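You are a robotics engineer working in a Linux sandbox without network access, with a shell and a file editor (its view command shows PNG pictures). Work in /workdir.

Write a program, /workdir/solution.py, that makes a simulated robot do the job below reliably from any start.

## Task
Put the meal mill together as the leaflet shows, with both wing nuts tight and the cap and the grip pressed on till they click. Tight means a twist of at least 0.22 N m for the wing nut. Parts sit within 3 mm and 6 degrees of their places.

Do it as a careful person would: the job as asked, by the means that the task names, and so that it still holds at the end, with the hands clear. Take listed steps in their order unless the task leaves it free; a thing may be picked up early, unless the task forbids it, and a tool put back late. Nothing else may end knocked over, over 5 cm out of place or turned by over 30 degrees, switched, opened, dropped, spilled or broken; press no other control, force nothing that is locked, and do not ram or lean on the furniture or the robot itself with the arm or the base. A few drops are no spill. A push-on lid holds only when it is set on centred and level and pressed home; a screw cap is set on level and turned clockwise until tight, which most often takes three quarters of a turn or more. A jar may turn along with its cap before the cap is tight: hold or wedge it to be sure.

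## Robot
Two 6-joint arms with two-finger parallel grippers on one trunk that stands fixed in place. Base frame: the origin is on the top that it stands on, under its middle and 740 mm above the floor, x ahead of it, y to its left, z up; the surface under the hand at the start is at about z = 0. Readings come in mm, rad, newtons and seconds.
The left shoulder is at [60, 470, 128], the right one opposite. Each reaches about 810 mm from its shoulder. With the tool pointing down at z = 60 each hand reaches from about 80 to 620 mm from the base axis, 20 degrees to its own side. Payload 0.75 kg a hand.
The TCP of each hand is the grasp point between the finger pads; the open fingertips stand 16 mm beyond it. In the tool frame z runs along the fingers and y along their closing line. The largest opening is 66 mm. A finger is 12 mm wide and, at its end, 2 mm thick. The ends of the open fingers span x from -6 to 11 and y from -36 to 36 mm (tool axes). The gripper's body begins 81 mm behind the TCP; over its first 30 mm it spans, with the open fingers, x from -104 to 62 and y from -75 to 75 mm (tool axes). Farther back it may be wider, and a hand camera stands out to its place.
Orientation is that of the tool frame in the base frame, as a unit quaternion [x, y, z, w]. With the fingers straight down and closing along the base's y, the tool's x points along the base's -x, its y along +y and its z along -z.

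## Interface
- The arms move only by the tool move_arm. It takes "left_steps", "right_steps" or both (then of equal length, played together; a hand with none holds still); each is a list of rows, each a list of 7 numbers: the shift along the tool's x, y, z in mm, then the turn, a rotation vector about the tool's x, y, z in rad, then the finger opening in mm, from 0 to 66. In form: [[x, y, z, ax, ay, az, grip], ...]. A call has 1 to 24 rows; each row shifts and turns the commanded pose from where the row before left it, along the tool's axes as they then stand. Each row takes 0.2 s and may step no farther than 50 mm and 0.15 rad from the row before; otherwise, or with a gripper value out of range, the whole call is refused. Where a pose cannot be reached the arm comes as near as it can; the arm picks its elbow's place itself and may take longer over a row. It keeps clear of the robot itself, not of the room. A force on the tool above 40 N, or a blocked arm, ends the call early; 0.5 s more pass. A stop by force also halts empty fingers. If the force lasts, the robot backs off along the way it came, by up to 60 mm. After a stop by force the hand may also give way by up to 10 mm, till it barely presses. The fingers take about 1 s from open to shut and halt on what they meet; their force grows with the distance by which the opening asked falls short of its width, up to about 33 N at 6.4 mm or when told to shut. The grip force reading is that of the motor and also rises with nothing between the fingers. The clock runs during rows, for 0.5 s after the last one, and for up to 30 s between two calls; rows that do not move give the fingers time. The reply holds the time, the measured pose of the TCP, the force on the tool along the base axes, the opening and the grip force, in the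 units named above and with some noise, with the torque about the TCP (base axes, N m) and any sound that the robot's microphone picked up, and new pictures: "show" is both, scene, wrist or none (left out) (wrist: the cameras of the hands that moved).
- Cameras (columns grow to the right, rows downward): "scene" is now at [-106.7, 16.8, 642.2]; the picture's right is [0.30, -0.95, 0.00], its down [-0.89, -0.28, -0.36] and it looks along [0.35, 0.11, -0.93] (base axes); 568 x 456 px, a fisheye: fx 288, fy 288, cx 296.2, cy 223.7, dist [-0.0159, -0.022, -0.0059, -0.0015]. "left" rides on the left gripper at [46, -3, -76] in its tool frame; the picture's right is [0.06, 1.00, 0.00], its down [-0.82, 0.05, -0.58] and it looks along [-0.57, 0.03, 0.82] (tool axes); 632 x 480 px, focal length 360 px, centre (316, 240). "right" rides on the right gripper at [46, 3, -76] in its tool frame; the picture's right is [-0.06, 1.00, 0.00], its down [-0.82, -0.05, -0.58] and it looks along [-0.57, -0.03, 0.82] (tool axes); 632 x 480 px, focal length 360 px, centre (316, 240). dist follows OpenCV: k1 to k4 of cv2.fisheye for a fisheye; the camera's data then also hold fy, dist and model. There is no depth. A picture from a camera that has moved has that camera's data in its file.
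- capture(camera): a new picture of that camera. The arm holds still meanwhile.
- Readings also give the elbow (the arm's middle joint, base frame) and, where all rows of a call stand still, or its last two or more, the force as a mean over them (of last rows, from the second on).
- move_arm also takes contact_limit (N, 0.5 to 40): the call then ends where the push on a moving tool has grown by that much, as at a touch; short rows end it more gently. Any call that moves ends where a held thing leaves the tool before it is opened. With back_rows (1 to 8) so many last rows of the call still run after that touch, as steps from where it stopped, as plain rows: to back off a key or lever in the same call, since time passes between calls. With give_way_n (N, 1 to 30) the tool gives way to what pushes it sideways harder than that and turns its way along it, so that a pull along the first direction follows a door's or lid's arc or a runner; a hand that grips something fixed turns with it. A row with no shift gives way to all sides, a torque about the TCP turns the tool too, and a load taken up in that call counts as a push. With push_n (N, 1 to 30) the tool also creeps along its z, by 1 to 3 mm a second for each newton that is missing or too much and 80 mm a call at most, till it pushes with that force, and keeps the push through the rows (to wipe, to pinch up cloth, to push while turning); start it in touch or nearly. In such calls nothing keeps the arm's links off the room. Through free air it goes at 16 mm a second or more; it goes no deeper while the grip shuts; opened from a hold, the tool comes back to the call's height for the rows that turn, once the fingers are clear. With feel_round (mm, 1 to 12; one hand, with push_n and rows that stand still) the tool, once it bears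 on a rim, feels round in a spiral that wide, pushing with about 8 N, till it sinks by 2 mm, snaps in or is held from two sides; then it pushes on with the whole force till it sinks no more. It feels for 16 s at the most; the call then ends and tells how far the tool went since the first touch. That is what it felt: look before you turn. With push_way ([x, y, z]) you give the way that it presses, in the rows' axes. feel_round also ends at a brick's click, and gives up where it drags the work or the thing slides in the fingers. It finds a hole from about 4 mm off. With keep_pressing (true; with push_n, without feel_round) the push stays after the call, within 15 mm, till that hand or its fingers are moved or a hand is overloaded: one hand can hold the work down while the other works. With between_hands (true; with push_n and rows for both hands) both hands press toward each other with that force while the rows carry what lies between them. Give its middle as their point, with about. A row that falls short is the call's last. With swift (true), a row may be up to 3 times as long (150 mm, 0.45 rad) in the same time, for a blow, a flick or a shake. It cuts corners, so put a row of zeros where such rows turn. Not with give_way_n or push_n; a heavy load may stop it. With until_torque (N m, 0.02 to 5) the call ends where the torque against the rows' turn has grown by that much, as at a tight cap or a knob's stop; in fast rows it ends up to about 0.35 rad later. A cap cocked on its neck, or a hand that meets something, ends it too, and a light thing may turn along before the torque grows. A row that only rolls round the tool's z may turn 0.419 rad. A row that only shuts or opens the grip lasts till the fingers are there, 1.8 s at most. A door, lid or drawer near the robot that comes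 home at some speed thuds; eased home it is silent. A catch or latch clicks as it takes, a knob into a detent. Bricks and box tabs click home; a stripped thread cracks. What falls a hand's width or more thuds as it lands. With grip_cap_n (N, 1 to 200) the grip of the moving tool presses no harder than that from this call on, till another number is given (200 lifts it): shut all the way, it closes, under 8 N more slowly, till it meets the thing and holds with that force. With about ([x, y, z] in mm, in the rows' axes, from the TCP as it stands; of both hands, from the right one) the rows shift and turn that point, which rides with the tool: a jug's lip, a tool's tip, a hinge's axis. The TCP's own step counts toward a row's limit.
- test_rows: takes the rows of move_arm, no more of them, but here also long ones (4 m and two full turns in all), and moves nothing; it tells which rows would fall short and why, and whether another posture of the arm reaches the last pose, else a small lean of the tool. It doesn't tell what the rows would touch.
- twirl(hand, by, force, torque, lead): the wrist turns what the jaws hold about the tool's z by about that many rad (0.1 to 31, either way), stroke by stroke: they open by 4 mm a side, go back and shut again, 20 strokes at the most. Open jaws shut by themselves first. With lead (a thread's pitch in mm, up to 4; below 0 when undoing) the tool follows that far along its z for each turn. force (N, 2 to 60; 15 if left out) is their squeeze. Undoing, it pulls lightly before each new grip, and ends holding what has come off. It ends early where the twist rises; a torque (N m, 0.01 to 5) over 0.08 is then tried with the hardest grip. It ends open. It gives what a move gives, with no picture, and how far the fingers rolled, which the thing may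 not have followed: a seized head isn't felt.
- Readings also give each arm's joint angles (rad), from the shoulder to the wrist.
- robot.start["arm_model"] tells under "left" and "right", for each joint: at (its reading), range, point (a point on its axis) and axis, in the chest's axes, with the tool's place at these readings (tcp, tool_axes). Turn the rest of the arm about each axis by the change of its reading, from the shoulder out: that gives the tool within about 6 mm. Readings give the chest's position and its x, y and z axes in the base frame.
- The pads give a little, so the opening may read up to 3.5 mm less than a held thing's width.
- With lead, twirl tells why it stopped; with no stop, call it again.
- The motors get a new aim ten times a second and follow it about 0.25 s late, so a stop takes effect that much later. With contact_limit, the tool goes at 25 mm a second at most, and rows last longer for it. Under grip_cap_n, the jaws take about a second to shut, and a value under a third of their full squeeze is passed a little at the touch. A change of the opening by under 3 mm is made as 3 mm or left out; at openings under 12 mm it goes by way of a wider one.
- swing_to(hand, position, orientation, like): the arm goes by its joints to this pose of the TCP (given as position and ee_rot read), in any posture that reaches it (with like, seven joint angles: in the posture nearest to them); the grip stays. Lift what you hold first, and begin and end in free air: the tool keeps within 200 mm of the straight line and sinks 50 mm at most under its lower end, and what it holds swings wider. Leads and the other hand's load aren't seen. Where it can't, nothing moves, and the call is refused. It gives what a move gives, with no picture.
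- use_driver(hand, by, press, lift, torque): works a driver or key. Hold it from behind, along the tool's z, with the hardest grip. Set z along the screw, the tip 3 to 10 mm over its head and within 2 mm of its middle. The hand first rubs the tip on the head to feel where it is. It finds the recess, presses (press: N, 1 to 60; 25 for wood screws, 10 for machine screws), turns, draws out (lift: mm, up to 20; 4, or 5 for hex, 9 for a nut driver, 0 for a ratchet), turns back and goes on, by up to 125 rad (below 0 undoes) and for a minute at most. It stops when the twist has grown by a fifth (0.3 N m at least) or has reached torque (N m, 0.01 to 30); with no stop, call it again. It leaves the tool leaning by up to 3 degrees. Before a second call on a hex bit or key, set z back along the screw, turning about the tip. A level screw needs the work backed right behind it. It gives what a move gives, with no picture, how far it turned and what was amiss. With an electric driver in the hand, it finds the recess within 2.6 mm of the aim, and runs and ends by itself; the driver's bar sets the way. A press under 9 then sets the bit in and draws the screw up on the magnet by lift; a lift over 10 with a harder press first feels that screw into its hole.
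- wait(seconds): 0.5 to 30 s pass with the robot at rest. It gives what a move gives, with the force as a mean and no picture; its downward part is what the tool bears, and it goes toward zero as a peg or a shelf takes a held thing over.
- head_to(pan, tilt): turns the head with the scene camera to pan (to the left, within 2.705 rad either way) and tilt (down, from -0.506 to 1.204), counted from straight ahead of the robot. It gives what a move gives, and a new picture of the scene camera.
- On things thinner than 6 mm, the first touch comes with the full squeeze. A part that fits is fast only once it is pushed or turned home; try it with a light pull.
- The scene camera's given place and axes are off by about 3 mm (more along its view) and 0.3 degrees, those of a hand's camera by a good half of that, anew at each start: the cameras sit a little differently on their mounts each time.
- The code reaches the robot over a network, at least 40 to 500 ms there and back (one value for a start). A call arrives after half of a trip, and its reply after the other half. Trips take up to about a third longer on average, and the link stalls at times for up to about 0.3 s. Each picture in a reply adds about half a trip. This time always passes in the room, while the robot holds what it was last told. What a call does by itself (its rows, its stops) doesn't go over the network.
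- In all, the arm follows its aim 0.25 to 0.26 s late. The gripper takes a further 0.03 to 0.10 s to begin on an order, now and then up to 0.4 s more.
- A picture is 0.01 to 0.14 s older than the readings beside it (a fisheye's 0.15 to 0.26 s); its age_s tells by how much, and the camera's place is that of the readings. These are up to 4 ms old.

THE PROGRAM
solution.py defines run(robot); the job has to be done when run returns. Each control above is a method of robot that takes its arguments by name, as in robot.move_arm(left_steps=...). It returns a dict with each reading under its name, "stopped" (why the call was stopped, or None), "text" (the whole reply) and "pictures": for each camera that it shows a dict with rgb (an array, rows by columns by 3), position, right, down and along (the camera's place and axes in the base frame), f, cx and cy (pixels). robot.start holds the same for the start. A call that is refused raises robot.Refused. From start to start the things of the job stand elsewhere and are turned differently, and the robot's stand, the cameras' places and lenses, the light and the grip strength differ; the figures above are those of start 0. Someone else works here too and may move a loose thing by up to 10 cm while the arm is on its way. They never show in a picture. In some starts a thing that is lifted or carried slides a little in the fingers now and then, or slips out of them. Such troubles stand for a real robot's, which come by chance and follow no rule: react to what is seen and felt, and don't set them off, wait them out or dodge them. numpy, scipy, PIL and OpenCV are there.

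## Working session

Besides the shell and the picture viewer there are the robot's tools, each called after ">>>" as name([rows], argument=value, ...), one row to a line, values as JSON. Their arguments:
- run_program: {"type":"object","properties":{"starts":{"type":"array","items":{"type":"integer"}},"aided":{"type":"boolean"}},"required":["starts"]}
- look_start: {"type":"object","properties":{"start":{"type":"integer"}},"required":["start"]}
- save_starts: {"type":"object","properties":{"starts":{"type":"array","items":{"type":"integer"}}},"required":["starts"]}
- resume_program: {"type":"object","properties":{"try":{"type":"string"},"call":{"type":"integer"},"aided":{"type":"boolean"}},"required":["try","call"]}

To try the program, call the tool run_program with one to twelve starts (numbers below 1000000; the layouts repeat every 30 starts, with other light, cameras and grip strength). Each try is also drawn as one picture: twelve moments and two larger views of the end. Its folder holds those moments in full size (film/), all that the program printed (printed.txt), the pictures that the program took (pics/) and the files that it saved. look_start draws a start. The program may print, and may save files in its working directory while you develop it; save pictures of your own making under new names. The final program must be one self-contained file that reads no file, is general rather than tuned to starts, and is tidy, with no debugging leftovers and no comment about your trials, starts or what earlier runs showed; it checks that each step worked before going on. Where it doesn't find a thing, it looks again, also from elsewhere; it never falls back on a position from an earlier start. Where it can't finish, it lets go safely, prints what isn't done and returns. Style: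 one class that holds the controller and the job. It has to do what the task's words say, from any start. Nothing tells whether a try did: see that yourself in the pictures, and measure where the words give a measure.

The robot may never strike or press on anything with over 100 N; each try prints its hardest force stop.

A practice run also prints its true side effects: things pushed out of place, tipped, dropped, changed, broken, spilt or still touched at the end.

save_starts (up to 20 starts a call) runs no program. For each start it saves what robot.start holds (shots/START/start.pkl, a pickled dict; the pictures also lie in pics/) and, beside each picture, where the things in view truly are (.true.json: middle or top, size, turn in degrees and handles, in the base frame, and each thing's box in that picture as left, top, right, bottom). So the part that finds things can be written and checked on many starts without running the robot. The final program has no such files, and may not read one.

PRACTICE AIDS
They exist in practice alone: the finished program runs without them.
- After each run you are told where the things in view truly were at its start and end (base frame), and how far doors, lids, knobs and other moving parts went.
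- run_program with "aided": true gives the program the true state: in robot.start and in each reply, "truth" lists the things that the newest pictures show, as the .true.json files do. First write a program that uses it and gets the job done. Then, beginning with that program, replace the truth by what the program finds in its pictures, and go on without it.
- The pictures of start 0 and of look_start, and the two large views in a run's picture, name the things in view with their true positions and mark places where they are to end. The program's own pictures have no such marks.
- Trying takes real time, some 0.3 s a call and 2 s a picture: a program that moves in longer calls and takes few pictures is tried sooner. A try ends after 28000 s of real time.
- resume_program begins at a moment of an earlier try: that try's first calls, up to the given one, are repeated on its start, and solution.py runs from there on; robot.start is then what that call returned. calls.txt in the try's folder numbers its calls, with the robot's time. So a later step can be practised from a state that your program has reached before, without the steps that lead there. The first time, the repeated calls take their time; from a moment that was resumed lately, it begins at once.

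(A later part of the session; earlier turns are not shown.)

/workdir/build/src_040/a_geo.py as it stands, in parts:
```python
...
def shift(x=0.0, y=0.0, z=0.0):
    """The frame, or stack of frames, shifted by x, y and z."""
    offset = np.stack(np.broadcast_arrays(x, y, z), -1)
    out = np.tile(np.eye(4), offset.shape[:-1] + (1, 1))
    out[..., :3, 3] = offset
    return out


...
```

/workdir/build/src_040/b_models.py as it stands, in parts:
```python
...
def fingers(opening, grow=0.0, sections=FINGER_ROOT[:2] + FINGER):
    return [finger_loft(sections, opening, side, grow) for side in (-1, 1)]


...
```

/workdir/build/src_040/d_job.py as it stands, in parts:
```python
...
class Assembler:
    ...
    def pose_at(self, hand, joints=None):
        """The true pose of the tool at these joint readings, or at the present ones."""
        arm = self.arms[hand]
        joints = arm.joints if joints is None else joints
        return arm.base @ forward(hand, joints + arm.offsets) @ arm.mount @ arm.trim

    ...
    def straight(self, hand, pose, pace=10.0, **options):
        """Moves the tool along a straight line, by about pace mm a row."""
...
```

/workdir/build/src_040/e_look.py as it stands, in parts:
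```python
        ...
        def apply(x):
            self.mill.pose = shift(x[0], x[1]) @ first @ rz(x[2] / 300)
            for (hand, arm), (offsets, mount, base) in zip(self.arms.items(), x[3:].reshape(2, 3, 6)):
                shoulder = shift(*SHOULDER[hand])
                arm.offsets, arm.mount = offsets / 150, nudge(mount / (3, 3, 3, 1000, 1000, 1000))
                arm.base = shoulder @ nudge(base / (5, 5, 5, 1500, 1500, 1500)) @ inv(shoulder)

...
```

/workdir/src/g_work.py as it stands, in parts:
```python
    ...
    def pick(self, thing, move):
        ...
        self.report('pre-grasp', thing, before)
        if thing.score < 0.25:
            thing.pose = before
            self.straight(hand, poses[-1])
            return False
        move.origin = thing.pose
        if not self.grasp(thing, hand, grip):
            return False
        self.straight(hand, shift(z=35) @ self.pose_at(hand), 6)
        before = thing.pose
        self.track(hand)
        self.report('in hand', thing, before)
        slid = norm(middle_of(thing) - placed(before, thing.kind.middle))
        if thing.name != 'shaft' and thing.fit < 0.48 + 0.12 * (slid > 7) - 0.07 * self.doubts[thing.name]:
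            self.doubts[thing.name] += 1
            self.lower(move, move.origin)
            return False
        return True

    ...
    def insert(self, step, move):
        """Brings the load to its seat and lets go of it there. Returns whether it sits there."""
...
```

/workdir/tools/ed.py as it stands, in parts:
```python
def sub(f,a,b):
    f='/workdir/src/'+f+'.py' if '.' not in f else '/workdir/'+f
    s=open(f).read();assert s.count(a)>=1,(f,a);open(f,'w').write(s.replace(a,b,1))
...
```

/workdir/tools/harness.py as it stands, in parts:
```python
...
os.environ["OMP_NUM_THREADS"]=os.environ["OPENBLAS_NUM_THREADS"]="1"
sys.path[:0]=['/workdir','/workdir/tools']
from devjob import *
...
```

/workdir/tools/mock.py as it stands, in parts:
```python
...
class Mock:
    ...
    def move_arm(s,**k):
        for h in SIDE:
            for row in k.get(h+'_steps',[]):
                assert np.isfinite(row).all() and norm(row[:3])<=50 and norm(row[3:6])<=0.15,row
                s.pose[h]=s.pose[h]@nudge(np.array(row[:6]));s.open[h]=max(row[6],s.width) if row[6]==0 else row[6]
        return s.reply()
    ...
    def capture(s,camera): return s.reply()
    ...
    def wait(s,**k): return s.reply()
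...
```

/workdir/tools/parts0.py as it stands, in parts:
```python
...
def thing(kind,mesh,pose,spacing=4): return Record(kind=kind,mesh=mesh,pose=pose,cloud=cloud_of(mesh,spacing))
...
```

```bash
cd /workdir; sed -n 260,785p src/g_work.py
```

```text
            pose = shift(*(placed(self.named('shaft').pose, (0, 0, 196)) - self.mill.pose[:3, 3])[:2]) @ pose
        return pose

    def tool_for(self, step, move, distance):
        return self.before_seat(step, move, distance) @ inv(self.arms[move.hand].held)

    def ahead(self, step, move):
        """How far the load has still to go."""
        return (self.seat_of(step) - self.arms[move.hand].load.pose)[:3, 3] @ self.way_of(step)

    def advance(self, step, move, distance, stride):
        """Moves the load on along its way, a stride at a time, till it falls short. Returns whether it got there."""
        ahead = self.ahead(step, move)
        for target in np.linspace(ahead, distance, int(abs(ahead - distance) / stride) + 2)[1:]:
            self.straight(move.hand, self.tool_for(step, move, target), 2.5, touching=True, onward=True)
            if self.ahead(step, move) - target > 4.5:
                return False
        return True

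    def wiggle(self, step, move, radius):
        """Presses the load lightly on what stops it, while it circles and turns a little."""
        hand, share = move.hand, np.linspace(0, 1, 24)
        sway = radius * np.sin(pi * share) * [np.cos(6 * pi * share), np.sin(6 * pi * share)]
        poses = (self.before_seat(step, move, self.ahead(step, move) - 3.5) @ shift(*sway)
                 @ rz(step.slew * np.sin(2 * pi * share)) @ inv(self.arms[hand].held))
        path = self.joints_for(hand, poses)
        if joint_room(path).min() > -JOINT_SPARE:
            self.follow(hand, path, touching=True, onward=True)

    def astray(self, step, move):
        """How far the load's nose is beside its way."""
        offset = (self.arms[move.hand].load.pose - self.before_seat(step, move, self.ahead(step, move)))[:3]
        return norm(np.cross(offset @ np.append(step.nose, 1), self.way_of(step)))

    def has_room(self, step, move):
        """Whether the hand can get to the seat with the load as it lies in the fingers."""
        hand, arm = move.hand, self.arms[move.hand]
        tools = [self.tool_for(step, move, distance) for distance in (step.entry, step.gates[0], move.drop)]
        path, points = self.joints_for(hand, np.array(tools)), self.fixtures([arm.load])
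        return (joint_room(path).min() > -JOINT_SPARE
                and all(self.clearance(hand, q, points, arm.width, enough=2, laden=False) > -2 for q in path))

    def aim_at(self, step, move, gate):
        """Lines the load up, by sight, just before a gate. Returns whether that worked."""
        hand, way, arm = move.hand, self.way_of(step), self.arms[move.hand]
        for attempt in range(4):
            self.sight(hand, placed(self.before_seat(step, move, gate), step.nose))
            self.report('sighted', arm.load, self.before_seat(step, move, gate + 4))
            if gate != step.gates[0]:
                self.lead_shaft()
            if not self.has_room(step, move):
                return False
            fit = min(arm.load.fit, self.named('crank').fit if step.base == 'crank' else 1)
            error = self.error_from(hand, self.tool_for(step, move, self.ahead(step, move)))
            sure = error < 3 + attempt / 2 and fit > 0.5 - 0.08 * attempt
            self.settle(hand, self.tool_for(step, move, gate + (4 if sure else 7)), way, 4.0)
            self.report('settled', arm.load, self.before_seat(step, move, gate + 4))
            if sure:
                return True
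        return False

    def lead_shaft(self):
        """Takes it that the part which is threaded on the loose shaft leads it upright."""
        if not self.is_seated('bush'):
            self.right_turning()

    def pass_gate(self, step, move, gate):
        """Leads the load through a gate, and from the last one on to its seat. Returns whether it got there."""
        hand, load, last = move.hand, self.arms[move.hand].load, gate == step.gates[-1]
        past = move.drop + step.click if last else gate - 9
        for attempt in range(4):
            if gate != step.gates[0] and not attempt:
                self.advance(step, move, gate + 3, 14)
            elif not self.aim_at(step, move, gate):
                break
            for wiggles in range(2):
                if wiggles:
                    self.wiggle(step, move, 1.5 + 0.5 * attempt)
                if self.advance(step, move, max(gate - 9, past - step.beyond), 5) and past < gate - 9:
                    self.advance(step, move, past - step.beyond, 10)
                self.check_hold(hand)
                short = self.ahead(step, move) - past
                self.report('gate %d/%d short %.1f' % (gate, wiggles, short), load, self.before_seat(step, move, gate))
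                if short < -5.5 or self.astray(step, move) > 6 or load.fit < 0.25:
                    break
                if short < (4 if past < gate - 9 else min(3, gate - 4 - past)):
                    self.lead_shaft()
                    return True
            back = max(8, gate + 6 - self.ahead(step, move))
            self.straight(hand, shift(*(-back * self.way_of(step))) @ self.pose_at(hand), 3, touching=True)
        return False

    def seat_error(self, step, move, thing, sides):
        """Finds a part that was let go on the mill. Returns how far it stands off its seat."""
        sigma, screens = (1, 1, 3, 0.02, 0.02, 0.1), self.seated_parts()
        thing.pose = self.before_seat(step, move, 0) @ step.rest
        views = self.sight(move.hand, middle_of(thing), thing, sides)
        best = thing.fit + 0.08, thing.fit, thing.pose
        for distance in range(0, int(step.gates[0]) + 8, 6) if thing.fit < 0.62 else ():
            thing.pose = self.before_seat(step, move, distance) @ step.rest
            if thing.kind.order in (2, 4) and thing.name != 'bridge':
                best_turn(views, thing)
            refine(views, [thing], [loose(thing, sigma)], (9, 5, 3, 2), screens)
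            best = max(best, (thing.fit, thing.fit, thing.pose), key=lambda trial: trial[0])
        _, thing.fit, thing.pose = best
        home = self.before_seat(step, move, 0) @ step.rest
        self.report('let go', thing, home)
        tilt = norm(np.cross(home[:3, 2], thing.pose[:3, 2]))
        return max((home - thing.pose)[:3, 3] @ self.way_of(step), tilt * (50 if thing.name == 'bridge' else 25))

    def recover(self, thing):
        """Looks on the table for a part that was lost. Returns whether it is found."""
        self.forget(thing)
        for everywhere in (False, True, False, True):
            self.search(thing.name, everywhere)
            for other in self.all_named(thing.name):
                if not (other.seated or other.sure):
                    self.inspect(other)
            if thing.name not in self.missing() and all(other.sure for other in self.all_named(thing.name)):
                return True
        return False

    def insert(self, step, move):
        """Brings the load to its seat and lets go of it there. Returns whether it sits there."""
        hand, arm = move.hand, self.arms[move.hand]
        thing, first = arm.load, step.gates[0]
        entry = shift(z=30 * step.way[0]) @ self.tool_for(step, move, step.entry)
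        if not (self.has_room(step, move) and self.travel(hand, self.joints_for(hand, entry))):
            return False
        self.straight(hand, self.tool_for(step, move, step.entry))
        arm.later = [self.tool_for(step, move, distance) @ shift(z=-back)
                     for distance, back in ((step.entry, 0), (first, 0), (0, 0), (0, move.grip.run_up - 15))]
        if step.entry > first + 40:
            self.sight(hand, middle_of(thing), sides=1)
            self.report('entry', thing, self.before_seat(step, move, step.entry))
        self.straight(hand, self.tool_for(step, move, first + 11), 5)
        for _ in range(3):
            gates = [gate for gate in step.gates if gate < self.ahead(step, move) + 3] or step.gates[-1:]
            try:
                if not (all(self.pass_gate(step, move, gate) for gate in gates) or step.click and self.clicked):
                    break
                if step.click:
                    self.push_home(hand, middle_of(thing), self.way_of(step), step.click + 6)
            except InterruptedError as slip:
                print(slip)
            self.release(hand, move.grip)
            for sides in (1, 2):
                error = self.seat_error(step, move, thing, sides)
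                if thing.fit > 0.55:
                    break
            home = error < max(2.2, move.drop - 1) + step.click
            if step.click and self.clicked:
                thing.fit, home = 1.0, True
            if thing.fit < 0.45 and self.recover(thing):
                return False
            if thing.fit < 0.45:
                if thing.fit < 0.25 or not home:
                    raise RuntimeError(f'the {thing.name} is lost')
                thing.pose = self.before_seat(step, move, 0) @ step.rest
                self.things.append(thing)
            if home:
                thing.seated = True
                return True
            self.open_to(hand, move.grip.width + 12)
            if not self.grasp(thing, hand, move.grip):
                return False
        self.straight(hand, self.tool_for(step, move, step.entry), 5, touching=True)
        self.straight(hand, entry)
        return False

    # --------------------------------------------------------------------- fastening

    def stand_over(self, thing, base, spot, opening, tip=None):
        """Brings the fingertips, as upright as can be, over a part on the mill and to a spot in the frame of base.

        The point of the fingertips that is meant lies at x = tip or, without that, on the axis
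        of the last joint. Returns the hand that stands there, or None.
        """
        point = placed(base.pose, spot)
        for lean, hand in product(range(0, 41, 2), sorted(SIDE, key=lambda hand: norm(SHOULDER[hand] - point))):
            x, y = placed(inv(self.arms[hand].mount), (0, 0, 16))[:2] if tip is None else (tip, 0)
            axes = pointing(np.arctan2(*(point - SHOULDER[hand])[1::-1]), radians(lean)) @ shift(-x, -y, -16)
            poses = shift(*point) @ shift(z=np.array([0, 32])) @ axes
            if joint_room(self.joints_for(hand, poses)).min() > 0.04:
                break
        else:
            return None
        self.park(OTHER[hand])
        self.arms[hand].order = FULL_OPENING
        if not self.travel(hand, self.joints_for(hand, poses[1])):
            return None
        self.arms[hand].later = [pose @ rz(roll) for pose in poses for roll in np.linspace(-2.8, 2.8, 9)]
        self.sight(hand, point, thing)
        self.open_to(hand, opening)
        goal = shift(*placed(base.pose, spot)) @ axes
        miss = self.settle(hand, goal, tolerance=0.8)
        self.report('over lean %d miss %.1f' % (lean, miss), Record(pose=self.pose_at(hand)), goal)
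        if miss > 2.5:
            self.stand_back(hand)
            return None
        return hand

    def stand_back(self, hand):
        self.straight(hand, shift(z=32) @ self.pose_at(hand))
        self.open_to(hand, FULL_OPENING)

    def rolled(self, hand):
        """The angle of the last joint, clockwise from above."""
        return SIDE[hand] * self.arms[hand].joints[5]

    def roll(self, hand, angle, pace=0.14, ease=0.0, **options):
        """Turns the last joint to an angle. Returns whether it got there.

        The other joints are meanwhile taken back towards their stance, by the share ease.
        """
        arm = self.arms[hand]
        first = backward(hand, arm.aim)
        change = np.append(ease * (arm.stance - arm.joints)[:5].clip(-0.02, 0.02), SIDE[hand] * angle - first[5])
        path = np.linspace(first, first + change, int(abs(change).max() / pace) + 2)[1:]
        return self.send(hand, forward(hand, path), **options)

    def twist(self, hand):
        """The torque with which the work resists a clockwise turn."""
        return -np.dot(self.reply[hand + '_moment'], forward(hand, self.arms[hand].joints)[:3, 2])

    def find_wings(self, hand, nut):
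        """Finds how a nut under the hand is turned: it may have stayed behind the fingers, but can't be far ahead.

        Returns the roll at which the fingers fit between its wings.
        """
        seen = Record(**vars(nut))
        locate([self.look(hand)], seen, nut.pose @ rz(np.arange(0, pi, 0.15)), 3, (1, 1, 1.5, 0.01, 0.01, 0.1),
               level=False)
        self.report('wings', seen, nut.pose)
        if seen.fit > 0.35:
            self.note_turn(nut, 0.35 - (heading_of(inv(nut.pose) @ seen.pose) + 0.35) % pi)
        x, y = (inv(self.pose_at(hand)) @ nut.pose)[:2, 1]
        return (self.rolled(hand) + np.arctan2(y, x) + ROLL_RANGE) % pi - ROLL_RANGE

    def note_turn(self, nut, turn):
        """Notes that a nut has gone on down its thread by this angle."""
        nut.pose, nut.turned = nut.pose @ rz(-turn), nut.turned + turn
        nut.pose[2, 3] = max(BRIDGE_TOP, nut.pose[2, 3] - THREAD_PITCH * turn / (2 * pi))

    def stroke(self, hand, last):
        """Rolls the hand on to an angle, in small steps where the twist rises. Returns the twists felt in those."""
        twists = []
        for _ in range(3):
            if self.roll(hand, last, 0.07, until_torque=0.16):
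                break
            for angle in np.arange(self.rolled(hand), last + 0.1, 0.025)[:24]:
                self.roll(hand, angle)
                twists.append(self.twist(hand))
                if is_tight(twists):
                    return twists
        return twists

    def screw(self, nut, most):
        """Runs a wing nut down its post, with the fingers as a fork between its wings.

        Returns whether it is tight, or has been turned by the angle most. It leaves off where the
        hand has been pushed off the nut.
        """
        side = np.sign(placed(inv(self.mill.pose), nut.pose[:3, 3])[1])
        hand = self.stand_over(nut, self.mill, (0, side * POST, BRIDGE_TOP + 6.5), 50)
        if not hand:
            return False
        arm, twists = self.arms[hand], []
        arm.stance = arm.goal
        for _ in range(20):
            first = self.find_wings(hand, nut)
            if nut.turned > most or norm(placed(inv(self.pose_at(hand)), nut.pose[:3, 3])[:2]) > 11:
                break
            self.roll(hand, first, ease=0.7)
            self.open_to(hand, 22)
            if arm.opening < 25:
                twists += self.stroke(hand, min(ROLL_RANGE - 0.1, first + FORK_PLAY + most - nut.turned + 0.2))
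                self.note_turn(nut, max(0.0, self.rolled(hand) - first - FORK_PLAY))
                self.report('stroke %.2f..%.2f twist %.2f %s turns %.2f' % (first, self.rolled(hand), self.twist(hand), np.round(twists, 2), nut.turned / 2 / pi), Record(pose=self.pose_at(hand)), self.pose_at(hand, np.append(arm.stance[:5], arm.joints[5])))
                self.roll(hand, self.rolled(hand) - 0.3)
            self.open_to(hand, 50)
            self.peek(hand, nut)
            if is_tight(twists):
                break
        self.stand_back(hand)
        views = self.sight(hand, middle_of(nut), nut, 1)
        locate(views, nut, nut.pose @ rz(np.arange(0, pi, 0.15)), 4, (0.5, 0.5, 3, 0.02, 0.02, 0.1), level=False)
        self.report('nut %.1f over its bottom' % (nut.pose[2, 3] - BRIDGE_TOP), nut, nut.pose)
        return (is_tight(twists) or nut.turned > most) and nut.pose[2, 3] < BRIDGE_TOP + 3.5

    def fasten(self, nut):
        """Screws a wing nut on. The first stays a little loose till the second is tight, to keep the bridge level."""
        nut.turned = 0.0
        others = [other for other in self.all_named(nut.name) if other.seated and other is not nut]
        for each in (nut, *others):
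            if not any(self.screw(each, np.inf if others else SNUG_TURN) for _ in range(6)) and others:
                raise RuntimeError('a wing nut does not get tight')

    def push_home(self, hand, point, way, travel):
        """Pushes along way with a point of the hand, harder step by step, till there is a click.

        The joints are aimed off by as much as they give under each force, so that the push is a
        straight one. It ends where the hand has gone farther than travel.
        """
        arm, start = self.arms[hand], self.pose_at(hand)
        force = felt = depth = 0.0
        while not self.clicked and force < 60 and depth < travel:
            force += 3.0 if felt < 35 else 12.0
            joints = self.joints_for(hand, shift(*(depth * way)) @ start)
            give = bending(hand, joints + arm.offsets, point + depth * way, force * way)
            if np.isnan(give).any():
                break
            friction = JOINT_FRICTION * (give / 0.01).clip(-1, 1)
            moved = self.send(hand, [forward(hand, joints + arm.lag + give + friction)])
            felt, depth = -np.dot(self.reply[hand + '_wrist_force'], way), (self.pose_at(hand) - start)[:3, 3] @ way
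            self.report('push %.0f %s' % (force, np.round(self.reply[hand + '_wrist_force'])), Record(pose=self.pose_at(hand)), start)
            if not moved or norm(np.cross((self.pose_at(hand) - start)[:3, 3], way)) > 7:
                break
        arm.way = np.zeros(6)
        self.follow(hand, [arm.joints] * 2, touching=True)

    def press(self, step, thing):
        """Pushes on the top of a part with the closed fingers. Returns whether it has clicked."""
        top = thing.kind.mesh.corners[:, 2].max()
        hand = self.stand_over(thing, thing, (0, 0, top + 3), 0, 7.5)
        if hand:
            way = self.way_of(step)
            self.straight(hand, shift(*(4 * way)) @ self.pose_at(hand), 2, touching=True, onward=True)
            self.push_home(hand, placed(thing.pose, (0, 0, top)), way, step.click + 6)
            self.stand_back(hand)
            self.seat_error(step, Record(hand=hand, goal=np.eye(4)), thing, 1)
            self.peek(hand, thing)
        return self.clicked

    def crank_error(self):
        """The angle by which the crank has to turn to lie along the bridge, as in the leaflet."""
        x, y, _ = placed(inv(self.mill.pose), middle_of(self.named('grip')))
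        return np.arctan2(-x, -y)

    def square_crank(self):
        """Turns the crank straight by its grip, each time as far as the arm can follow it."""
        grip, axis = self.named('grip'), self.mill.pose
        for _ in range(6):
            if abs(self.crank_error()) < 0.022:
                break
            hand = self.stand_over(grip, grip, (0, 0, 40), 48, 3.6)
            if not hand:
                continue
            angle = self.crank_error()
            if abs(angle) > 0.3:
                self.park(OTHER[hand])
            turns = axis @ rz(np.linspace(0, angle, int(55 * abs(angle)) + 2)) @ inv(axis)
            path = self.joints_for(hand, turns @ self.pose_at(hand))
            path = path[np.cumsum(joint_room(path) < -JOINT_SPARE) == 0]
            if len(path) > 1:
                self.open_to(hand, 0)
                self.follow(hand, path, touching=True, onward=True)
                self.open_to(hand, 48)
                self.move_turning(turns[len(path) - 1] @ self.named('crank').pose)
            self.stand_back(hand)
            self.sight(hand, middle_of(grip), grip, 1)
            self.report('squared from %.1f to %.1f' % (np.degrees(angle), np.degrees(self.crank_error())), grip, grip.pose)
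        if abs(self.crank_error()) > 0.09:
            raise RuntimeError('the crank does not lie along the bridge')

    def check_pan(self):
        """Looks whether the pan, which lies loose in the mill, is still home, and pushes it back if not."""
        step, pan = STAGES[0], self.named('pan')
        seat, points = self.seat_of(step), self.fixtures([pan])
        ways = sorted(((self.seat_cost(hand, step, seat, grip, points)[0] + grip.cost, hand, grip) for hand in SIDE
                       for grip in pan.kind.grips if grip.pose[1, 3] < -25), key=lambda way: way[0])
        for _, hand, grip in [way for way in ways if way[0] < np.inf][:3]:
            arm, move = self.arms[hand], Record(hand=hand, grip=grip, goal=np.eye(4))
            arm.order, arm.later = grip.width + 14, [seat @ grip.pose]
            self.park(OTHER[hand])
            if self.travel(hand, self.joints_for(hand, pan.pose @ grip.pose @ shift(z=15 - grip.run_up))):
                pan.seated = False
                error = self.seat_error(step, move, pan, 1)
                pan.seated = True
                if error < 2 or pan.fit < 0.45:
                    break
                if self.grasp(pan, hand, grip):
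                    with suppress(InterruptedError):
                        self.advance(step, move, -step.beyond, 5)
                    self.release(hand, grip)
        pan.pose, self.jolted = seat, False

    def is_gone(self, thing):
        """Whether close pictures from several sides all miss a seated part in its place."""
        views, middle, others = [], middle_of(thing), joined(self.seated_parts(thing))
        for _ in range(3):
            views = self.views_of(middle, 22, 160, 48, earlier=views)
            for view in views[-1:]:
                seen, camera = Record(**vars(thing)), loose(view, (1, 1, 1, 0.004, 0.004, 0.004), shift(*middle))
                refine([view], [others], [camera], (9, 6, 4, 3, 2), [thing], middle)
                refine([view], [seen], [loose(seen, (1, 1, 1, 0.01, 0.01, 0.01))], (6, 4, 3, 2), [others])
                self.report('there? %d' % seen.count, seen, thing.pose)
                if seen.fit > 0.45:
                    return False
        return len(views) > 1

    def check_spacers(self):
        """Returns whether the spacers, which sit loose on the posts, are still there. One that is not is put back."""
        for step in (step for step in STAGES if step.name == 'spacer'):
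            spacer = min(self.all_named(step.name), key=lambda thing: norm((thing.pose - self.seat_of(step))[:3, 3]))
            if self.is_gone(spacer):
                print('a spacer has come off its post')
                if not self.recover(spacer):
                    raise RuntimeError('a spacer is lost')
                self.fit_part(step)
                return False
        return True

    # ----------------------------------------------------------------------- the job

    def fetch(self, step):
        """A loose part for a stage, just seen from near."""
        side, searches = np.sign(step.seat[1, 3]), 0
        for _ in range(12):
            spare = [thing for thing in self.all_named(step.name) if not thing.seated]
            if not spare:
                self.search(step.name, searches % 2 == 1)
                searches += 1
                continue
            thing = max(spare, key=lambda thing: side * thing.pose[1, 3])
            if self.inspect(thing):
                return thing
        raise RuntimeError(f'the {step.name} is not to be found')

    def handle(self, thing, step=None, depth=0):
        """Makes one move with a part, or with one that is in its way.

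        Returns whether the part has come to its seat or, without a stage, to a free spot.
        """
        move = self.plan(thing, step)
        if move is None:
            blocker = self.blocker(thing, step) if depth < 2 else None
            if blocker is not None and self.inspect(blocker):
                self.handle(blocker, None, depth + 1)
            elif blocker is None and thing.kind.radius < 45:
                self.shove(thing)
            return False
        arm = self.arms[move.hand]
        arm.move = move
        try:
            if self.pick(thing, move):
                if self.insert(step, move) if move.final else self.set_down(move, move.goal):
                    return move.final or not step
                if arm.load is not None:
                    self.put_away(move)
            self.failures.append((move.hand, id(move.grip)))
        except InterruptedError as slip:
            print(slip)
            self.stand_back(move.hand)
            self.recover(thing)
        return False

    def make_room(self):
        """Moves the parts that are in the way to free spots."""
        for _ in range(10):
            misplaced = self.misplaced()
            if not misplaced:
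                break
            thing = misplaced[self.random.integers(len(misplaced))]
            if self.inspect(thing):
                self.handle(thing)
            elif thing.name in self.missing():
                self.search(thing.name, False)

    def fit_part(self, step):
        """Does one stage of the leaflet, or raises a RuntimeError."""
        self.clicked = False
        for _ in range(16):
            if self.jolted and self.is_seated('pan'):
                self.check_pan()
            if step.name == 'bridge' and not self.check_spacers():
                continue
            thing = self.fetch(step)
            if self.handle(thing, step):
                break
        else:
            raise RuntimeError(f'the {step.name} does not go into its place')
        if step.name == 'wing nut':
            self.fasten(thing)
        if step.click and not (self.clicked or any(self.press(step, thing) for _ in range(3))):
            raise RuntimeError(f'the {step.name} does not click')

    def prepare(self):
        """Calibrates the arms and finds all things."""
        if not self.find_mill():
            raise RuntimeError('the mill is not in sight')
        for hand in SIDE:
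            self.park(hand)
        self.find_clutter()
        self.find(self.survey(self.calibrate()), ['block', 'board', *self.missing()])
        if self.missing():
            self.search(None, True)

    def clear_hands(self):
        """Puts down what a hand still holds, and takes both arms away from the mill."""
        for hand, arm in self.arms.items():
            with suppress(RuntimeError, InterruptedError, self.robot.Refused):
                if arm.load is not None:
                    self.put_away(arm.move)
                self.park(hand)

    def run(self):
        """Does the job, or as much of it as can be done in order."""
        to_do = list(STAGES)
        try:
            self.prepare()
            self.make_room()
            while to_do:
                self.fit_part(to_do[0])
                del to_do[0]
            self.square_crank()
            print('The meal mill is put together.')
        except Exception as trouble:
            left = ', '.join(step.name for step in to_do) or 'setting the crank straight'
            print(f'Stopped: {trouble}. Not done: {left}.')
        if self.mill:
            self.clear_hands()


def run(robot):
    Assembler(robot).run()
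```

```bash
cd /workdir; cat > /tmp/blk.py <<'E'
import cv2,glob,numpy as np,os,sys
runs=sorted(sum((glob.glob('/workdir/runs/%s_*'%r) for r in sys.argv[1:]),[]))
tiles=[]
for r in runs:
    fs=sorted(glob.glob(r+'/film/*.png'))
    fs=[f for f in fs if os.path.basename(f)[:2].isdigit()]
    a,b=cv2.imread(fs[2]),cv2.imread(fs[11])
    t=np.hstack([i[130:270,130:400] for i in (a,b)])
    cv2.putText(t,os.path.basename(r),(3,14),0,0.5,(0,255,255),1);tiles.append(t)
while len(tiles)%3: tiles.append(tiles[0]*0)
cv2.imwrite('/workdir/view/b.png',np.vstack([np.hstack(tiles[i:i+3]) for i in range(0,len(tiles),3)]))
E
python /tmp/blk.py 038 040 045
```

```text
(no output)
```

View /workdir/view/b.png

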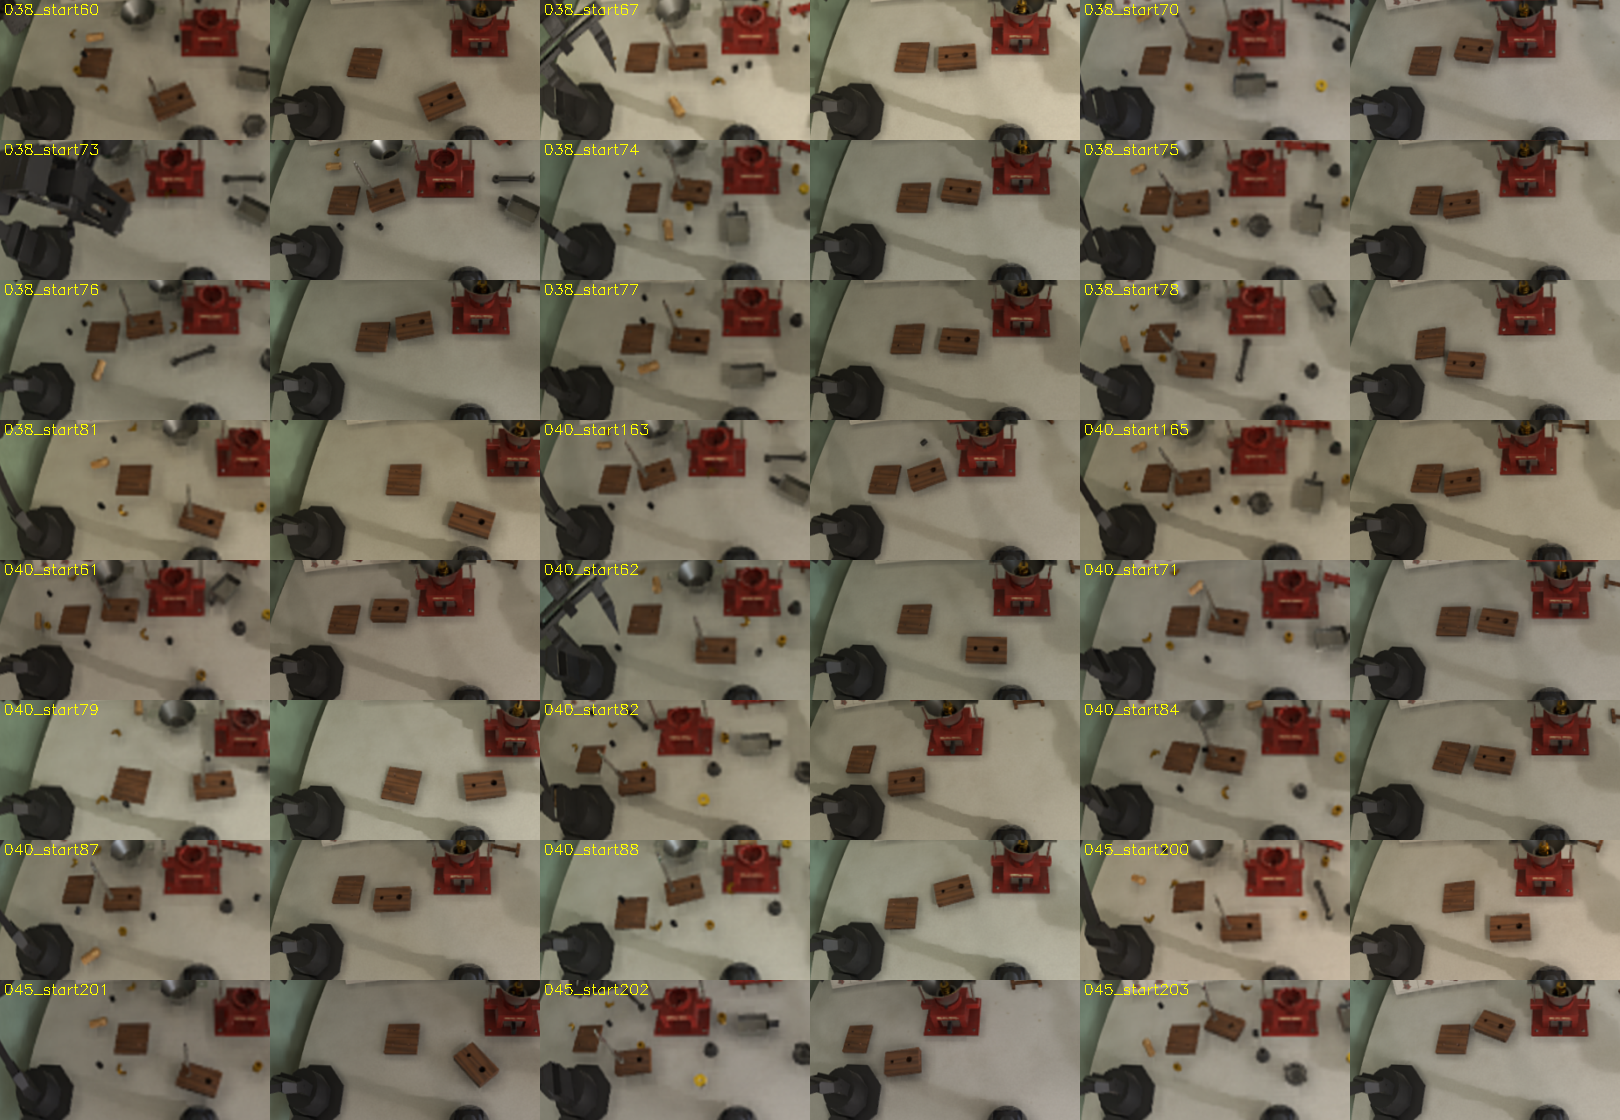

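```bash
cd /workdir; cat > solution.py <<'E'
def run(robot):
    for cam in ('right', 'scene'):
        r = robot.capture(camera=cam)
        for t in r['truth']:
            if 'shaft' in str(t.get('name')) and 'cap' not in str(t.get('name')):
                print(cam, t)
    print(r['right_position'], r['right_ee_rot'], r['right_wrist_force'])
E
grep -n "'shaft'\|'block'" src/b_parts.py src/b_models.py src/f_plan.py src/e_look.py | head -20
```

```text
src/b_parts.py:83:    'shaft': kind_of('steel', [
src/b_parts.py:135:    'block': kind_of('brown', [box(-35, 35, -55, 55, 0, 26)], 2),
src/e_look.py:230:        if name == 'shaft' and middle[2] > 60:
src/e_look.py:249:            doubt += 0.15 * (name == 'shaft' and middle[2] < 60)
src/e_look.py:292:            if name == 'shaft':
src/e_look.py:293:                spots[:0] = [placed(t.pose, (0, y, 104)) for t in self.all_named('block') for y in (-30, 30)]
src/e_look.py:367:        if 0.2 < best.score < 0.55 and best.name != 'shaft':
src/e_look.py:380:        for elevation in (62, 62) if name == 'shaft' else (75, 45):
```

>>> resume_program(try="045_start201", call=179, aided=true)

```text
start 201: the program crashed; ended at 464 s after 2 calls; force stops 0; side effects: quern shaft is still touched; picture: runs/046_start201/film.png
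truly, at the start (base frame, mm): meal pan middle [346.0, -299.0, 17.0], turned 167.0 degrees; mill shaft middle [136.0, 28.0, 104.0], turned -108.0 degrees; cone burr middle [147.0, -582.0, 17.0], turned 67.0 degrees; ring burr middle [105.0, -329.0, 14.0], turned 67.0 degrees; feed worm middle [161.0, -160.0, 16.0], turned -82.0 degrees; hopper middle [411.0, 63.0, 33.0], turned -89.0 degrees; spacer middle [406.0, 291.0, 10.0], turned -172.0 degrees; spacer middle [167.0, 289.0, 10.0], turned 0.0 degrees; bridge middle [538.0, -250.0, 17.0], turned -63.0 degrees; bush middle [211.0, -234.0, 11.0], turned -49.0 degrees; setting ring middle [653.0, -330.0, 7.0], turned 34.0 degrees; crank middle [424.0, -460.0, 23.0], turned -65.0 degrees; wing nut middle [154.0, 222.0, 8.0], turned 36.0 degrees; wing nut middle [455.0, 231.0, 8.0], turned 140.0 degrees; crank grip middle [310.0, 318.0, 15.0], turned 103.0 degrees; shaft cap middle [242.0, -512.0, 10.0], turned -48.0 degrees
truly, at the end (base frame, mm): meal pan middle [322.0, -128.0, 25.0], turned -90.0 degrees; mill shaft middle [136.0, 28.0, 106.0], turned -103.0 degrees; ring burr middle [105.0, -329.0, 14.0], turned 67.0 degrees; feed worm middle [461.0, -307.0, 16.0], turned -180.0 degrees; hopper middle [411.0, 63.0, 33.0], turned -89.0 degrees; spacer middle [406.0, 291.0, 10.0], turned -172.0 degrees; spacer middle [167.0, 289.0, 10.0], turned 0.0 degrees; bridge middle [538.0, -250.0, 17.0], turned -63.0 degrees; bush middle [211.0, -234.0, 11.0], turned -49.0 degrees; setting ring middle [653.0, -330.0, 7.0], turned 34.0 degrees; crank middle [424.0, -460.0, 23.0], turned -65.0 degrees; wing nut middle [154.0, 222.0, 8.0], turned 36.0 degrees; wing nut middle [455.0, 231.0, 8.0], turned 140.0 degrees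; crank grip middle [310.0, 318.0, 15.0], turned 103.0 degrees; shaft block middle [126.0, -1.0, 13.0], turned -108.0 degrees; peg board middle [255.0, 200.0, 10.0], turned -90.0 degrees
right {'name': 'mill shaft', 'centre': [136.0, 28.0, 106.0], 'size': [16.0, 16.0, 196.0], 'yaw': -103.0, 'tilt': 1, 'foot_top_z': [8.0, 204.0]}
scene {'name': 'mill shaft', 'centre': [136.0, 28.0, 106.0], 'size': [16.0, 16.0, 196.0], 'yaw': -103.0, 'tilt': 1, 'foot_top_z': [8.0, 204.0]}
scene {'name': 'shaft block', 'centre': [126.0, -1.0, 13.0], 'size': [110.0, 70.0, 26.0], 'yaw': -108.0, 'tilt': 0, 'foot_top_z': [0.0, 26.0]}
Traceback (most recent call last):
  File "solution.py", line 7, in run
    print(r['right_position'], r['right_ee_rot'], r['right_wrist_force'])
          ~^^^^^^^^^^^^^^^^^^
KeyError: 'right_position'
```

```bash
cd /workdir; cp solution.py /tmp/probe_truth.py; cp build/solution_045.py solution.py
```

```text
(no output)
```

```bash
cd /workdir; cp -r src build/src_045; python - <<'E'
import sys;sys.path.insert(0,'/workdir/tools')
from ed import *
sub('g_work',"""        self.straight(hand, shift(z=35) @ self.pose_at(hand), 6)
        before = thing.pose
""","""        # The shaft stands deep in its block, and has to come clear of it even if it slides in the fingers.
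        self.straight(hand, shift(z=85 if thing.name == 'shaft' else 35) @ self.pose_at(hand), 6)
        before = thing.pose
""")
E
grep -n "def find_slid" -A32 src/c_see.py; sed -n 83,92p src/b_parts.py; grep -n "self.floor" src/*.py; echo '{"last":2}' > cfg.json; python tools/build.py | grep -v lathe; cp tools/harness.py solution.py
```

```text
200:def find_slid(views, load, pinch, sigma, screens):
201-    """Moves a load to where it has slid or swung in the fingers, if that fits better. Returns whether it does."""
202-    slid = Record(**vars(load))
203-    starts = [pinch @ shift(z=z) @ ry(tilt) @ inv(pinch) @ load.pose
204-              for z in (-5, 0, 5) for tilt in np.linspace(-0.6, 0.6, 13)]
205-    locate(views, slid, starts, 8, (3, 3, 3, 0.05, 0.05, 0.05), level=False, keep=5)
206-    improve(views, slid, sigma, pinch, hops_for(load.kind, (4, 0.06)), screens)
207-    better = slid.hits / (slid.count + load.count + 20) > load.hits / (2 * load.count + 20) + 0.03
208-    if better:
209-        load.pose, load.fit = slid.pose, slid.fit
210-    return better
211-
212-
213-def hops_for(kind, *steps):
214-    """Hops both ways along (axis, size) steps, and turns for a kind that is not round."""
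215-    turns = [] if kind.order == ROUND else np.array([13, 8, 4]) / max(kind.radius, 30)
216-    return [sign * hop for hop in (*(np.eye(6)[axis] * size for axis, size in steps), *turns) for sign in (1, -1)]
217-
218-
219-def edge_map(image):
220-    """For each pixel the direction of its edge, as a vector of twice the angle."""
221-    gx, gy = (cv2.Sobel(image, cv2.CV_32F, *way) / 8 for way in ((1, 0), (0, 1)))
222-    xx, xy, yy = (gx * gx).sum(2), (gx * gy).sum(2), (gy * gy).sum(2)
223-    strength = np.clip((100 * np.sqrt(xx + yy) / (image.mean(2, np.float32) + DIM) - 2.5) / 10, 0, 1)
224-    weight = 255 * strength / (np.hypot(xx - yy, 2 * xy) + 0.01)
225-    return cv2.GaussianBlur(np.dstack([(xx - yy) * weight, 2 * xy * weight]), (0, 0), 0.8).round().astype(np.int16)
226-
227-
228-def silhouette(view, triangles):
229-    """The mask that some triangles, in the camera's frame, cover in the picture."""
230-    mask = np.zeros(view.image.shape[:2], np.uint8)
231-    for corners in np.round(project(view, triangles).clip(-2000, 2000) * 16).astype(np.int32):
232-        cv2.fillConvexPoly(mask, corners, 1, shift=4)
    'shaft': kind_of('steel', [
        lathe((0, 0), (2.8, 0), (4, 2), (4, 22), (8, 22), (8, 27.5), square(10, 27.5), square(10, 91),
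              (5, 96.6), (5, 166), square(7.1, 166), square(7.1, 178.2), (2.9, 184), (2.9, 193.2), (1.5, 196),
              (0, 196))], 4, (91.2,),
        [*pinches(10, [(0, 0, 135), (0, 0, 110)], 12, STEEP_PITCHES, (0, 22, 45, 68)),
         *pinches(10, [(0, 0, 105)], 3.5, (-84, -72, -60, -44, 46, 62, 72, 84), cost=1.0)]),
    'cone burr': kind_of('dark', [
        lathe(square(10.3, 0), (20.7, 0), (17.75, 17), (12.35, 34), square(10.3, 34), square(10.3, 0))],
        4, (0, 104, 180),
        [*pinches(38, [(0, 0, 17), (0, 0, 21)], 14, STEEP_PITCHES, range(0, 90, 15)),
src/d_job.py:74:        self.floor = 215.0
src/d_job.py:247:        gaps = [enough, corners[:, 2].min() - max(floor, self.floor), (ROOM_HIGH - reach).min()]
src/e_look.py:212:        self.floor = 0.0
unused globals ['run']
no such attribute set() never used {'__init__', 'run'}
lines 2596 long []
```

>>> run_program(starts=[201,203], aided=true)

```text
start 201: the program ran to its end; ended at 555 s after 224 calls; force stops 0; side effects: none; picture: runs/047_start201/film.png
truly, at the start (base frame, mm): meal pan middle [346.0, -299.0, 17.0], turned 167.0 degrees; mill shaft middle [136.0, 28.0, 104.0], turned -108.0 degrees; cone burr middle [147.0, -582.0, 17.0], turned 67.0 degrees; ring burr middle [105.0, -329.0, 14.0], turned 67.0 degrees; feed worm middle [161.0, -160.0, 16.0], turned -82.0 degrees; hopper middle [411.0, 63.0, 33.0], turned -89.0 degrees; spacer middle [406.0, 291.0, 10.0], turned -172.0 degrees; spacer middle [167.0, 289.0, 10.0], turned 0.0 degrees; bridge middle [538.0, -250.0, 17.0], turned -63.0 degrees; bush middle [211.0, -234.0, 11.0], turned -49.0 degrees; setting ring middle [653.0, -330.0, 7.0], turned 34.0 degrees; crank middle [424.0, -460.0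, 23.0], turned -65.0 degrees; wing nut middle [154.0, 222.0, 8.0], turned 36.0 degrees; wing nut middle [455.0, 231.0, 8.0], turned 140.0 degrees; crank grip middle [310.0, 318.0, 15.0], turned 103.0 degrees; shaft cap middle [242.0, -512.0, 10.0], turned -48.0 degrees
truly, at the end (base frame, mm): meal pan middle [321.0, -129.0, 25.0], turned -90.0 degrees; mill shaft middle [340.0, -130.0, 150.0], turned 91.0 degrees; cone burr middle [147.0, -582.0, 17.0], turned 67.0 degrees; ring burr middle [105.0, -329.0, 14.0], turned 67.0 degrees; feed worm middle [461.0, -310.0, 16.0], turned -59.0 degrees; hopper middle [411.0, 63.0, 33.0], turned -89.0 degrees; spacer middle [406.0, 291.0, 10.0], turned -172.0 degrees; spacer middle [167.0, 289.0, 10.0], turned 0.0 degrees; bridge middle [538.0, -250.0, 17.0], turned -63.0 degrees; bush middle [211.0, -234.0, 11.0], turned -49.0 degrees; setting ring middle [653.0, -330.0, 7.0], turned 34.0 degrees; crank middle [424.0, -460.0, 23.0], turned -65.0 degrees; wing nut middle [154.0, 222.0, 8.0], turned 36.0 degrees; wing nut middle [455.0, 231.0, 8.0], turned 140.0 degrees; crank grip middle [310.0, 318.0, 15.0], turned 103.0 degrees; shaft cap middle [242.0, -512.0, 10.0], turned -48.0 degrees

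start 203: the program ran to its end; ended at 462 s after 188 calls; force stops 0; side effects: none; picture: runs/047_start203/film.png
truly, at the start (base frame, mm): meal pan middle [310.0, -218.0, 17.0], turned -82.0 degrees; mill shaft middle [309.0, 194.0, 104.0], turned -113.0 degrees; cone burr middle [200.0, 48.0, 17.0], turned -118.0 degrees; ring burr middle [141.0, -43.0, 14.0], turned 148.0 degrees; feed worm middle [353.0, -394.0, 16.0], turned -97.0 degrees; hopper middle [538.0, -38.0, 33.0], turned -2.0 degrees; spacer middle [270.0, 71.0, 10.0], turned 51.0 degrees; spacer middle [386.0, 413.0, 10.0], turned -167.0 degrees; bridge middle [441.0, -292.0, 17.0], turned -64.0 degrees; bush middle [157.0, 297.0, 11.0], turned 122.0 degrees; setting ring middle [191.0, -209.0, 7.0], turned -144.0 degrees; crank middle [179.0, -338.0, 23.0], turned 157.0 degrees; wing nut middle [450.0, 115.0, 8.0], turned 77.0 degrees; wing nut middle [382.0, 253.0, 8.0], turned -86.0 degrees; crank grip middle [222.0, 414.0, 15.0], turned -144.0 degrees; shaft cap middle [503.0, -145.0, 10.0], turned -105.0 degrees
truly, at the end (base frame, mm): meal pan middle [321.0, -29.0, 25.0], turned -89.0 degrees; mill shaft middle [340.0, -30.0, 150.0], turned -179.0 degrees; cone burr middle [200.0, 48.0, 17.0], turned -118.0 degrees; ring burr middle [420.0, 190.0, 14.0], turned -30.0 degrees; feed worm middle [353.0, -394.0, 16.0], turned -97.0 degrees; hopper middle [538.0, -38.0, 33.0], turned -2.0 degrees; spacer middle [270.0, 71.0, 10.0], turned 51.0 degrees; spacer middle [386.0, 413.0, 10.0], turned -167.0 degrees; bridge middle [441.0, -292.0, 17.0], turned -64.0 degrees; bush middle [157.0, 297.0, 11.0], turned 122.0 degrees; setting ring middle [191.0, -209.0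, 7.0], turned -144.0 degrees; crank middle [179.0, -338.0, 23.0], turned 157.0 degrees; wing nut middle [450.0, 115.0, 8.0], turned 77.0 degrees; wing nut middle [382.0, 253.0, 8.0], turned -86.0 degrees; crank grip middle [222.0, 414.0, 15.0], turned -144.0 degrees; shaft cap middle [503.0, -145.0, 10.0], turned -105.0 degrees
```

```bash
cd /workdir; cp build/solution_045.py solution.py; for s in 201 203; do grep -A14 "STAGE 1" runs/047_start$s/printed.txt | cut -c1-220; done
```

```text
(no output)
```

```bash
cd /workdir; ls runs/047_start201; for s in 201 203; do tail -22 runs/047_start$s/printed.txt | cut -c1-220; ls runs/047_start$s/*.txt; done; cat tools/lg.sh
```

```text
calls.pkl
calls.txt
ck_0.pkl
ck_1.pkl
ck_2.pkl
ck_end.pkl
ck_found.pkl
film
film.png
log.txt
pics
printed.txt
solution.py
v
runs/047_start201/calls.txt
runs/047_start201/log.txt
runs/047_start201/printed.txt
runs/047_start203/calls.txt
runs/047_start203/log.txt
runs/047_start203/printed.txt
#!/bin/bash
# lg.sh run from-pattern max-lines
d=/workdir/runs/$1; [ -d $d ] || d=$(ls -d /workdir/runs/${1:-*}* | tail -1)
sed -E 's/ +/ /g; s/\[ /[/g; s/ \]/]/g; s/-0\. /0 /g; s/\. / /g; s/\.\]/]/g; s/ open \[[^]]*\]//; s/ fit 0.00 sc 0.00//; s/ sc [0-9.]+//' $d/log.txt | sed -n "/${2:-.}/,\$p" | awk '/travel failed|as far as/{n++; if(n>4) next} {print}' | cut -c1-${W:-150} | head -n ${3:-70}; tail -n 6 $d/printed.txt | cut -c1-200
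```

```bash
cd /workdir; for s in 201 203; do W=200 tools/lg.sh 047_start$s "STAGE 1" 26; echo; done
```

```text
STAGE 1 shaft
 183 inspect shaft d=[1.4 0.6 -0] r=[3.9 0.1 1.7] fit 0.61 [181, 183]
 plan shaft right pitch 0 final True moves 1 drop 0 to [0 0 0] 0.2s
 191 pre-grasp d=[-1.8 1.2 0.9] r=[-0.2 0.1 0.9] fit 0.45 [191]
 195 grasp d=[1 0 1.6] r=[-0.1 0.1 0.1] 
 198 in hand d=[-0.9 -0.2 -0] r=[-0.8 0.4 1.8] fit 0.51 [198]
 views [(-74, 54), (-103, 19), (-28, 18)] trim [0.7 -0.2 -0.8]
 208 sighted d=[-0.8 -1 6.6] r=[-0.5 0.1 0] fit 0.60 [203, 205, 208]
 210 settled d=[-0.6 0.2 1.1] r=[0 0 0.4] fit 0.60 
 216 hold moved 0.9 d=[-0.8 -0.7 -0.7] r=[-0.1 0.4 0.9] fit 0.65 [216]
 216 gate 22/0 short 0.2 d=[0.3 0.3 -21.8] r=[0.4 0 -0.2] fit 0.65 
 views [(-74, 55), (-28, 8)] trim [0.2 -0.5 -0.7]
 221 let go d=[-0.1 -0.2 -0.1] r=[-0.2 -0.1 1] fit 0.73 [219, 221]
 TRUE mill shaft [340 -130 150] y91 t0
CHECKPOINT 2 call 221 real 517 (robot 423) clock 541
CHECKPOINT end call 224 real 525 (robot 431) clock 555

STAGE 1 shaft
 149 inspect shaft d=[1.1 1.1 -0.1] r=[0 -0.2 7.1] fit 0.67 [146, 149]
 plan shaft left pitch 24 final True moves 1 drop 0 to [0 0 0] 0.1s
 154 pre-grasp d=[-0.7 -1.1 -0.3] r=[-0.1 0.1 -0.4] fit 0.65 [154]
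 158 grasp d=[0.7 -0.3 0.2] r=[0.1 -0.1 -0] 
 161 in hand d=[-1.9 -0.7 1.4] r=[-0.4 1.7 0.2] fit 0.65 [161]
 views [(-66, 29), (102, 18), (13, 8)] trim [1.5 0.2 -0.5]
 171 sighted d=[2.2 -1 1.3] r=[-1.1 -0.4 1.3] fit 0.69 [166, 168, 171]
 175 settled d=[-0.2 0 0.1] r=[0.1 0.1 -0] fit 0.69 
 180 hold moved 0.8 d=[1 -0.6 0.3] r=[0 -0.3 0] fit 0.68 [180]
 180 gate 22/0 short -0.3 d=[-0.5 -0.6 -22.3] r=[-0.3 -0.1 0.1] fit 0.68 
 views [(-67, 30), (13, 8)] trim [0.5 0.1 -0.8]
 185 let go d=[0.1 -0.1 0.2] r=[0.1 0.1 -0.3] fit 0.76 [183, 185]
 TRUE mill shaft [340 -30 150] y-179 t0
CHECKPOINT 2 call 185 real 433 (robot 357) clock 448
CHECKPOINT end call 188 real 441 (robot 365) clock 462
```

```bash
cd /workdir; cat > solution.py <<'E'
import numpy as np
from scipy.spatial.transform import Rotation
def run(robot):
    r = robot.wait(seconds=0.5)
    up = Rotation.from_quat(r['right_ee_rot']).inv().apply([0, 0, 50 / 9])
    r = robot.move_arm(right_steps=[[*up.tolist(), 0, 0, 0, 0]] * 9)
    print(r['right_position'], r['right_opening'])
    for t in robot.capture(camera='scene')['truth'] + robot.capture(camera='right')['truth']:
        if 'shaft' in t['name'] and 'cap' not in t['name']:
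            print(t)
E
```

```text
(no output)
```

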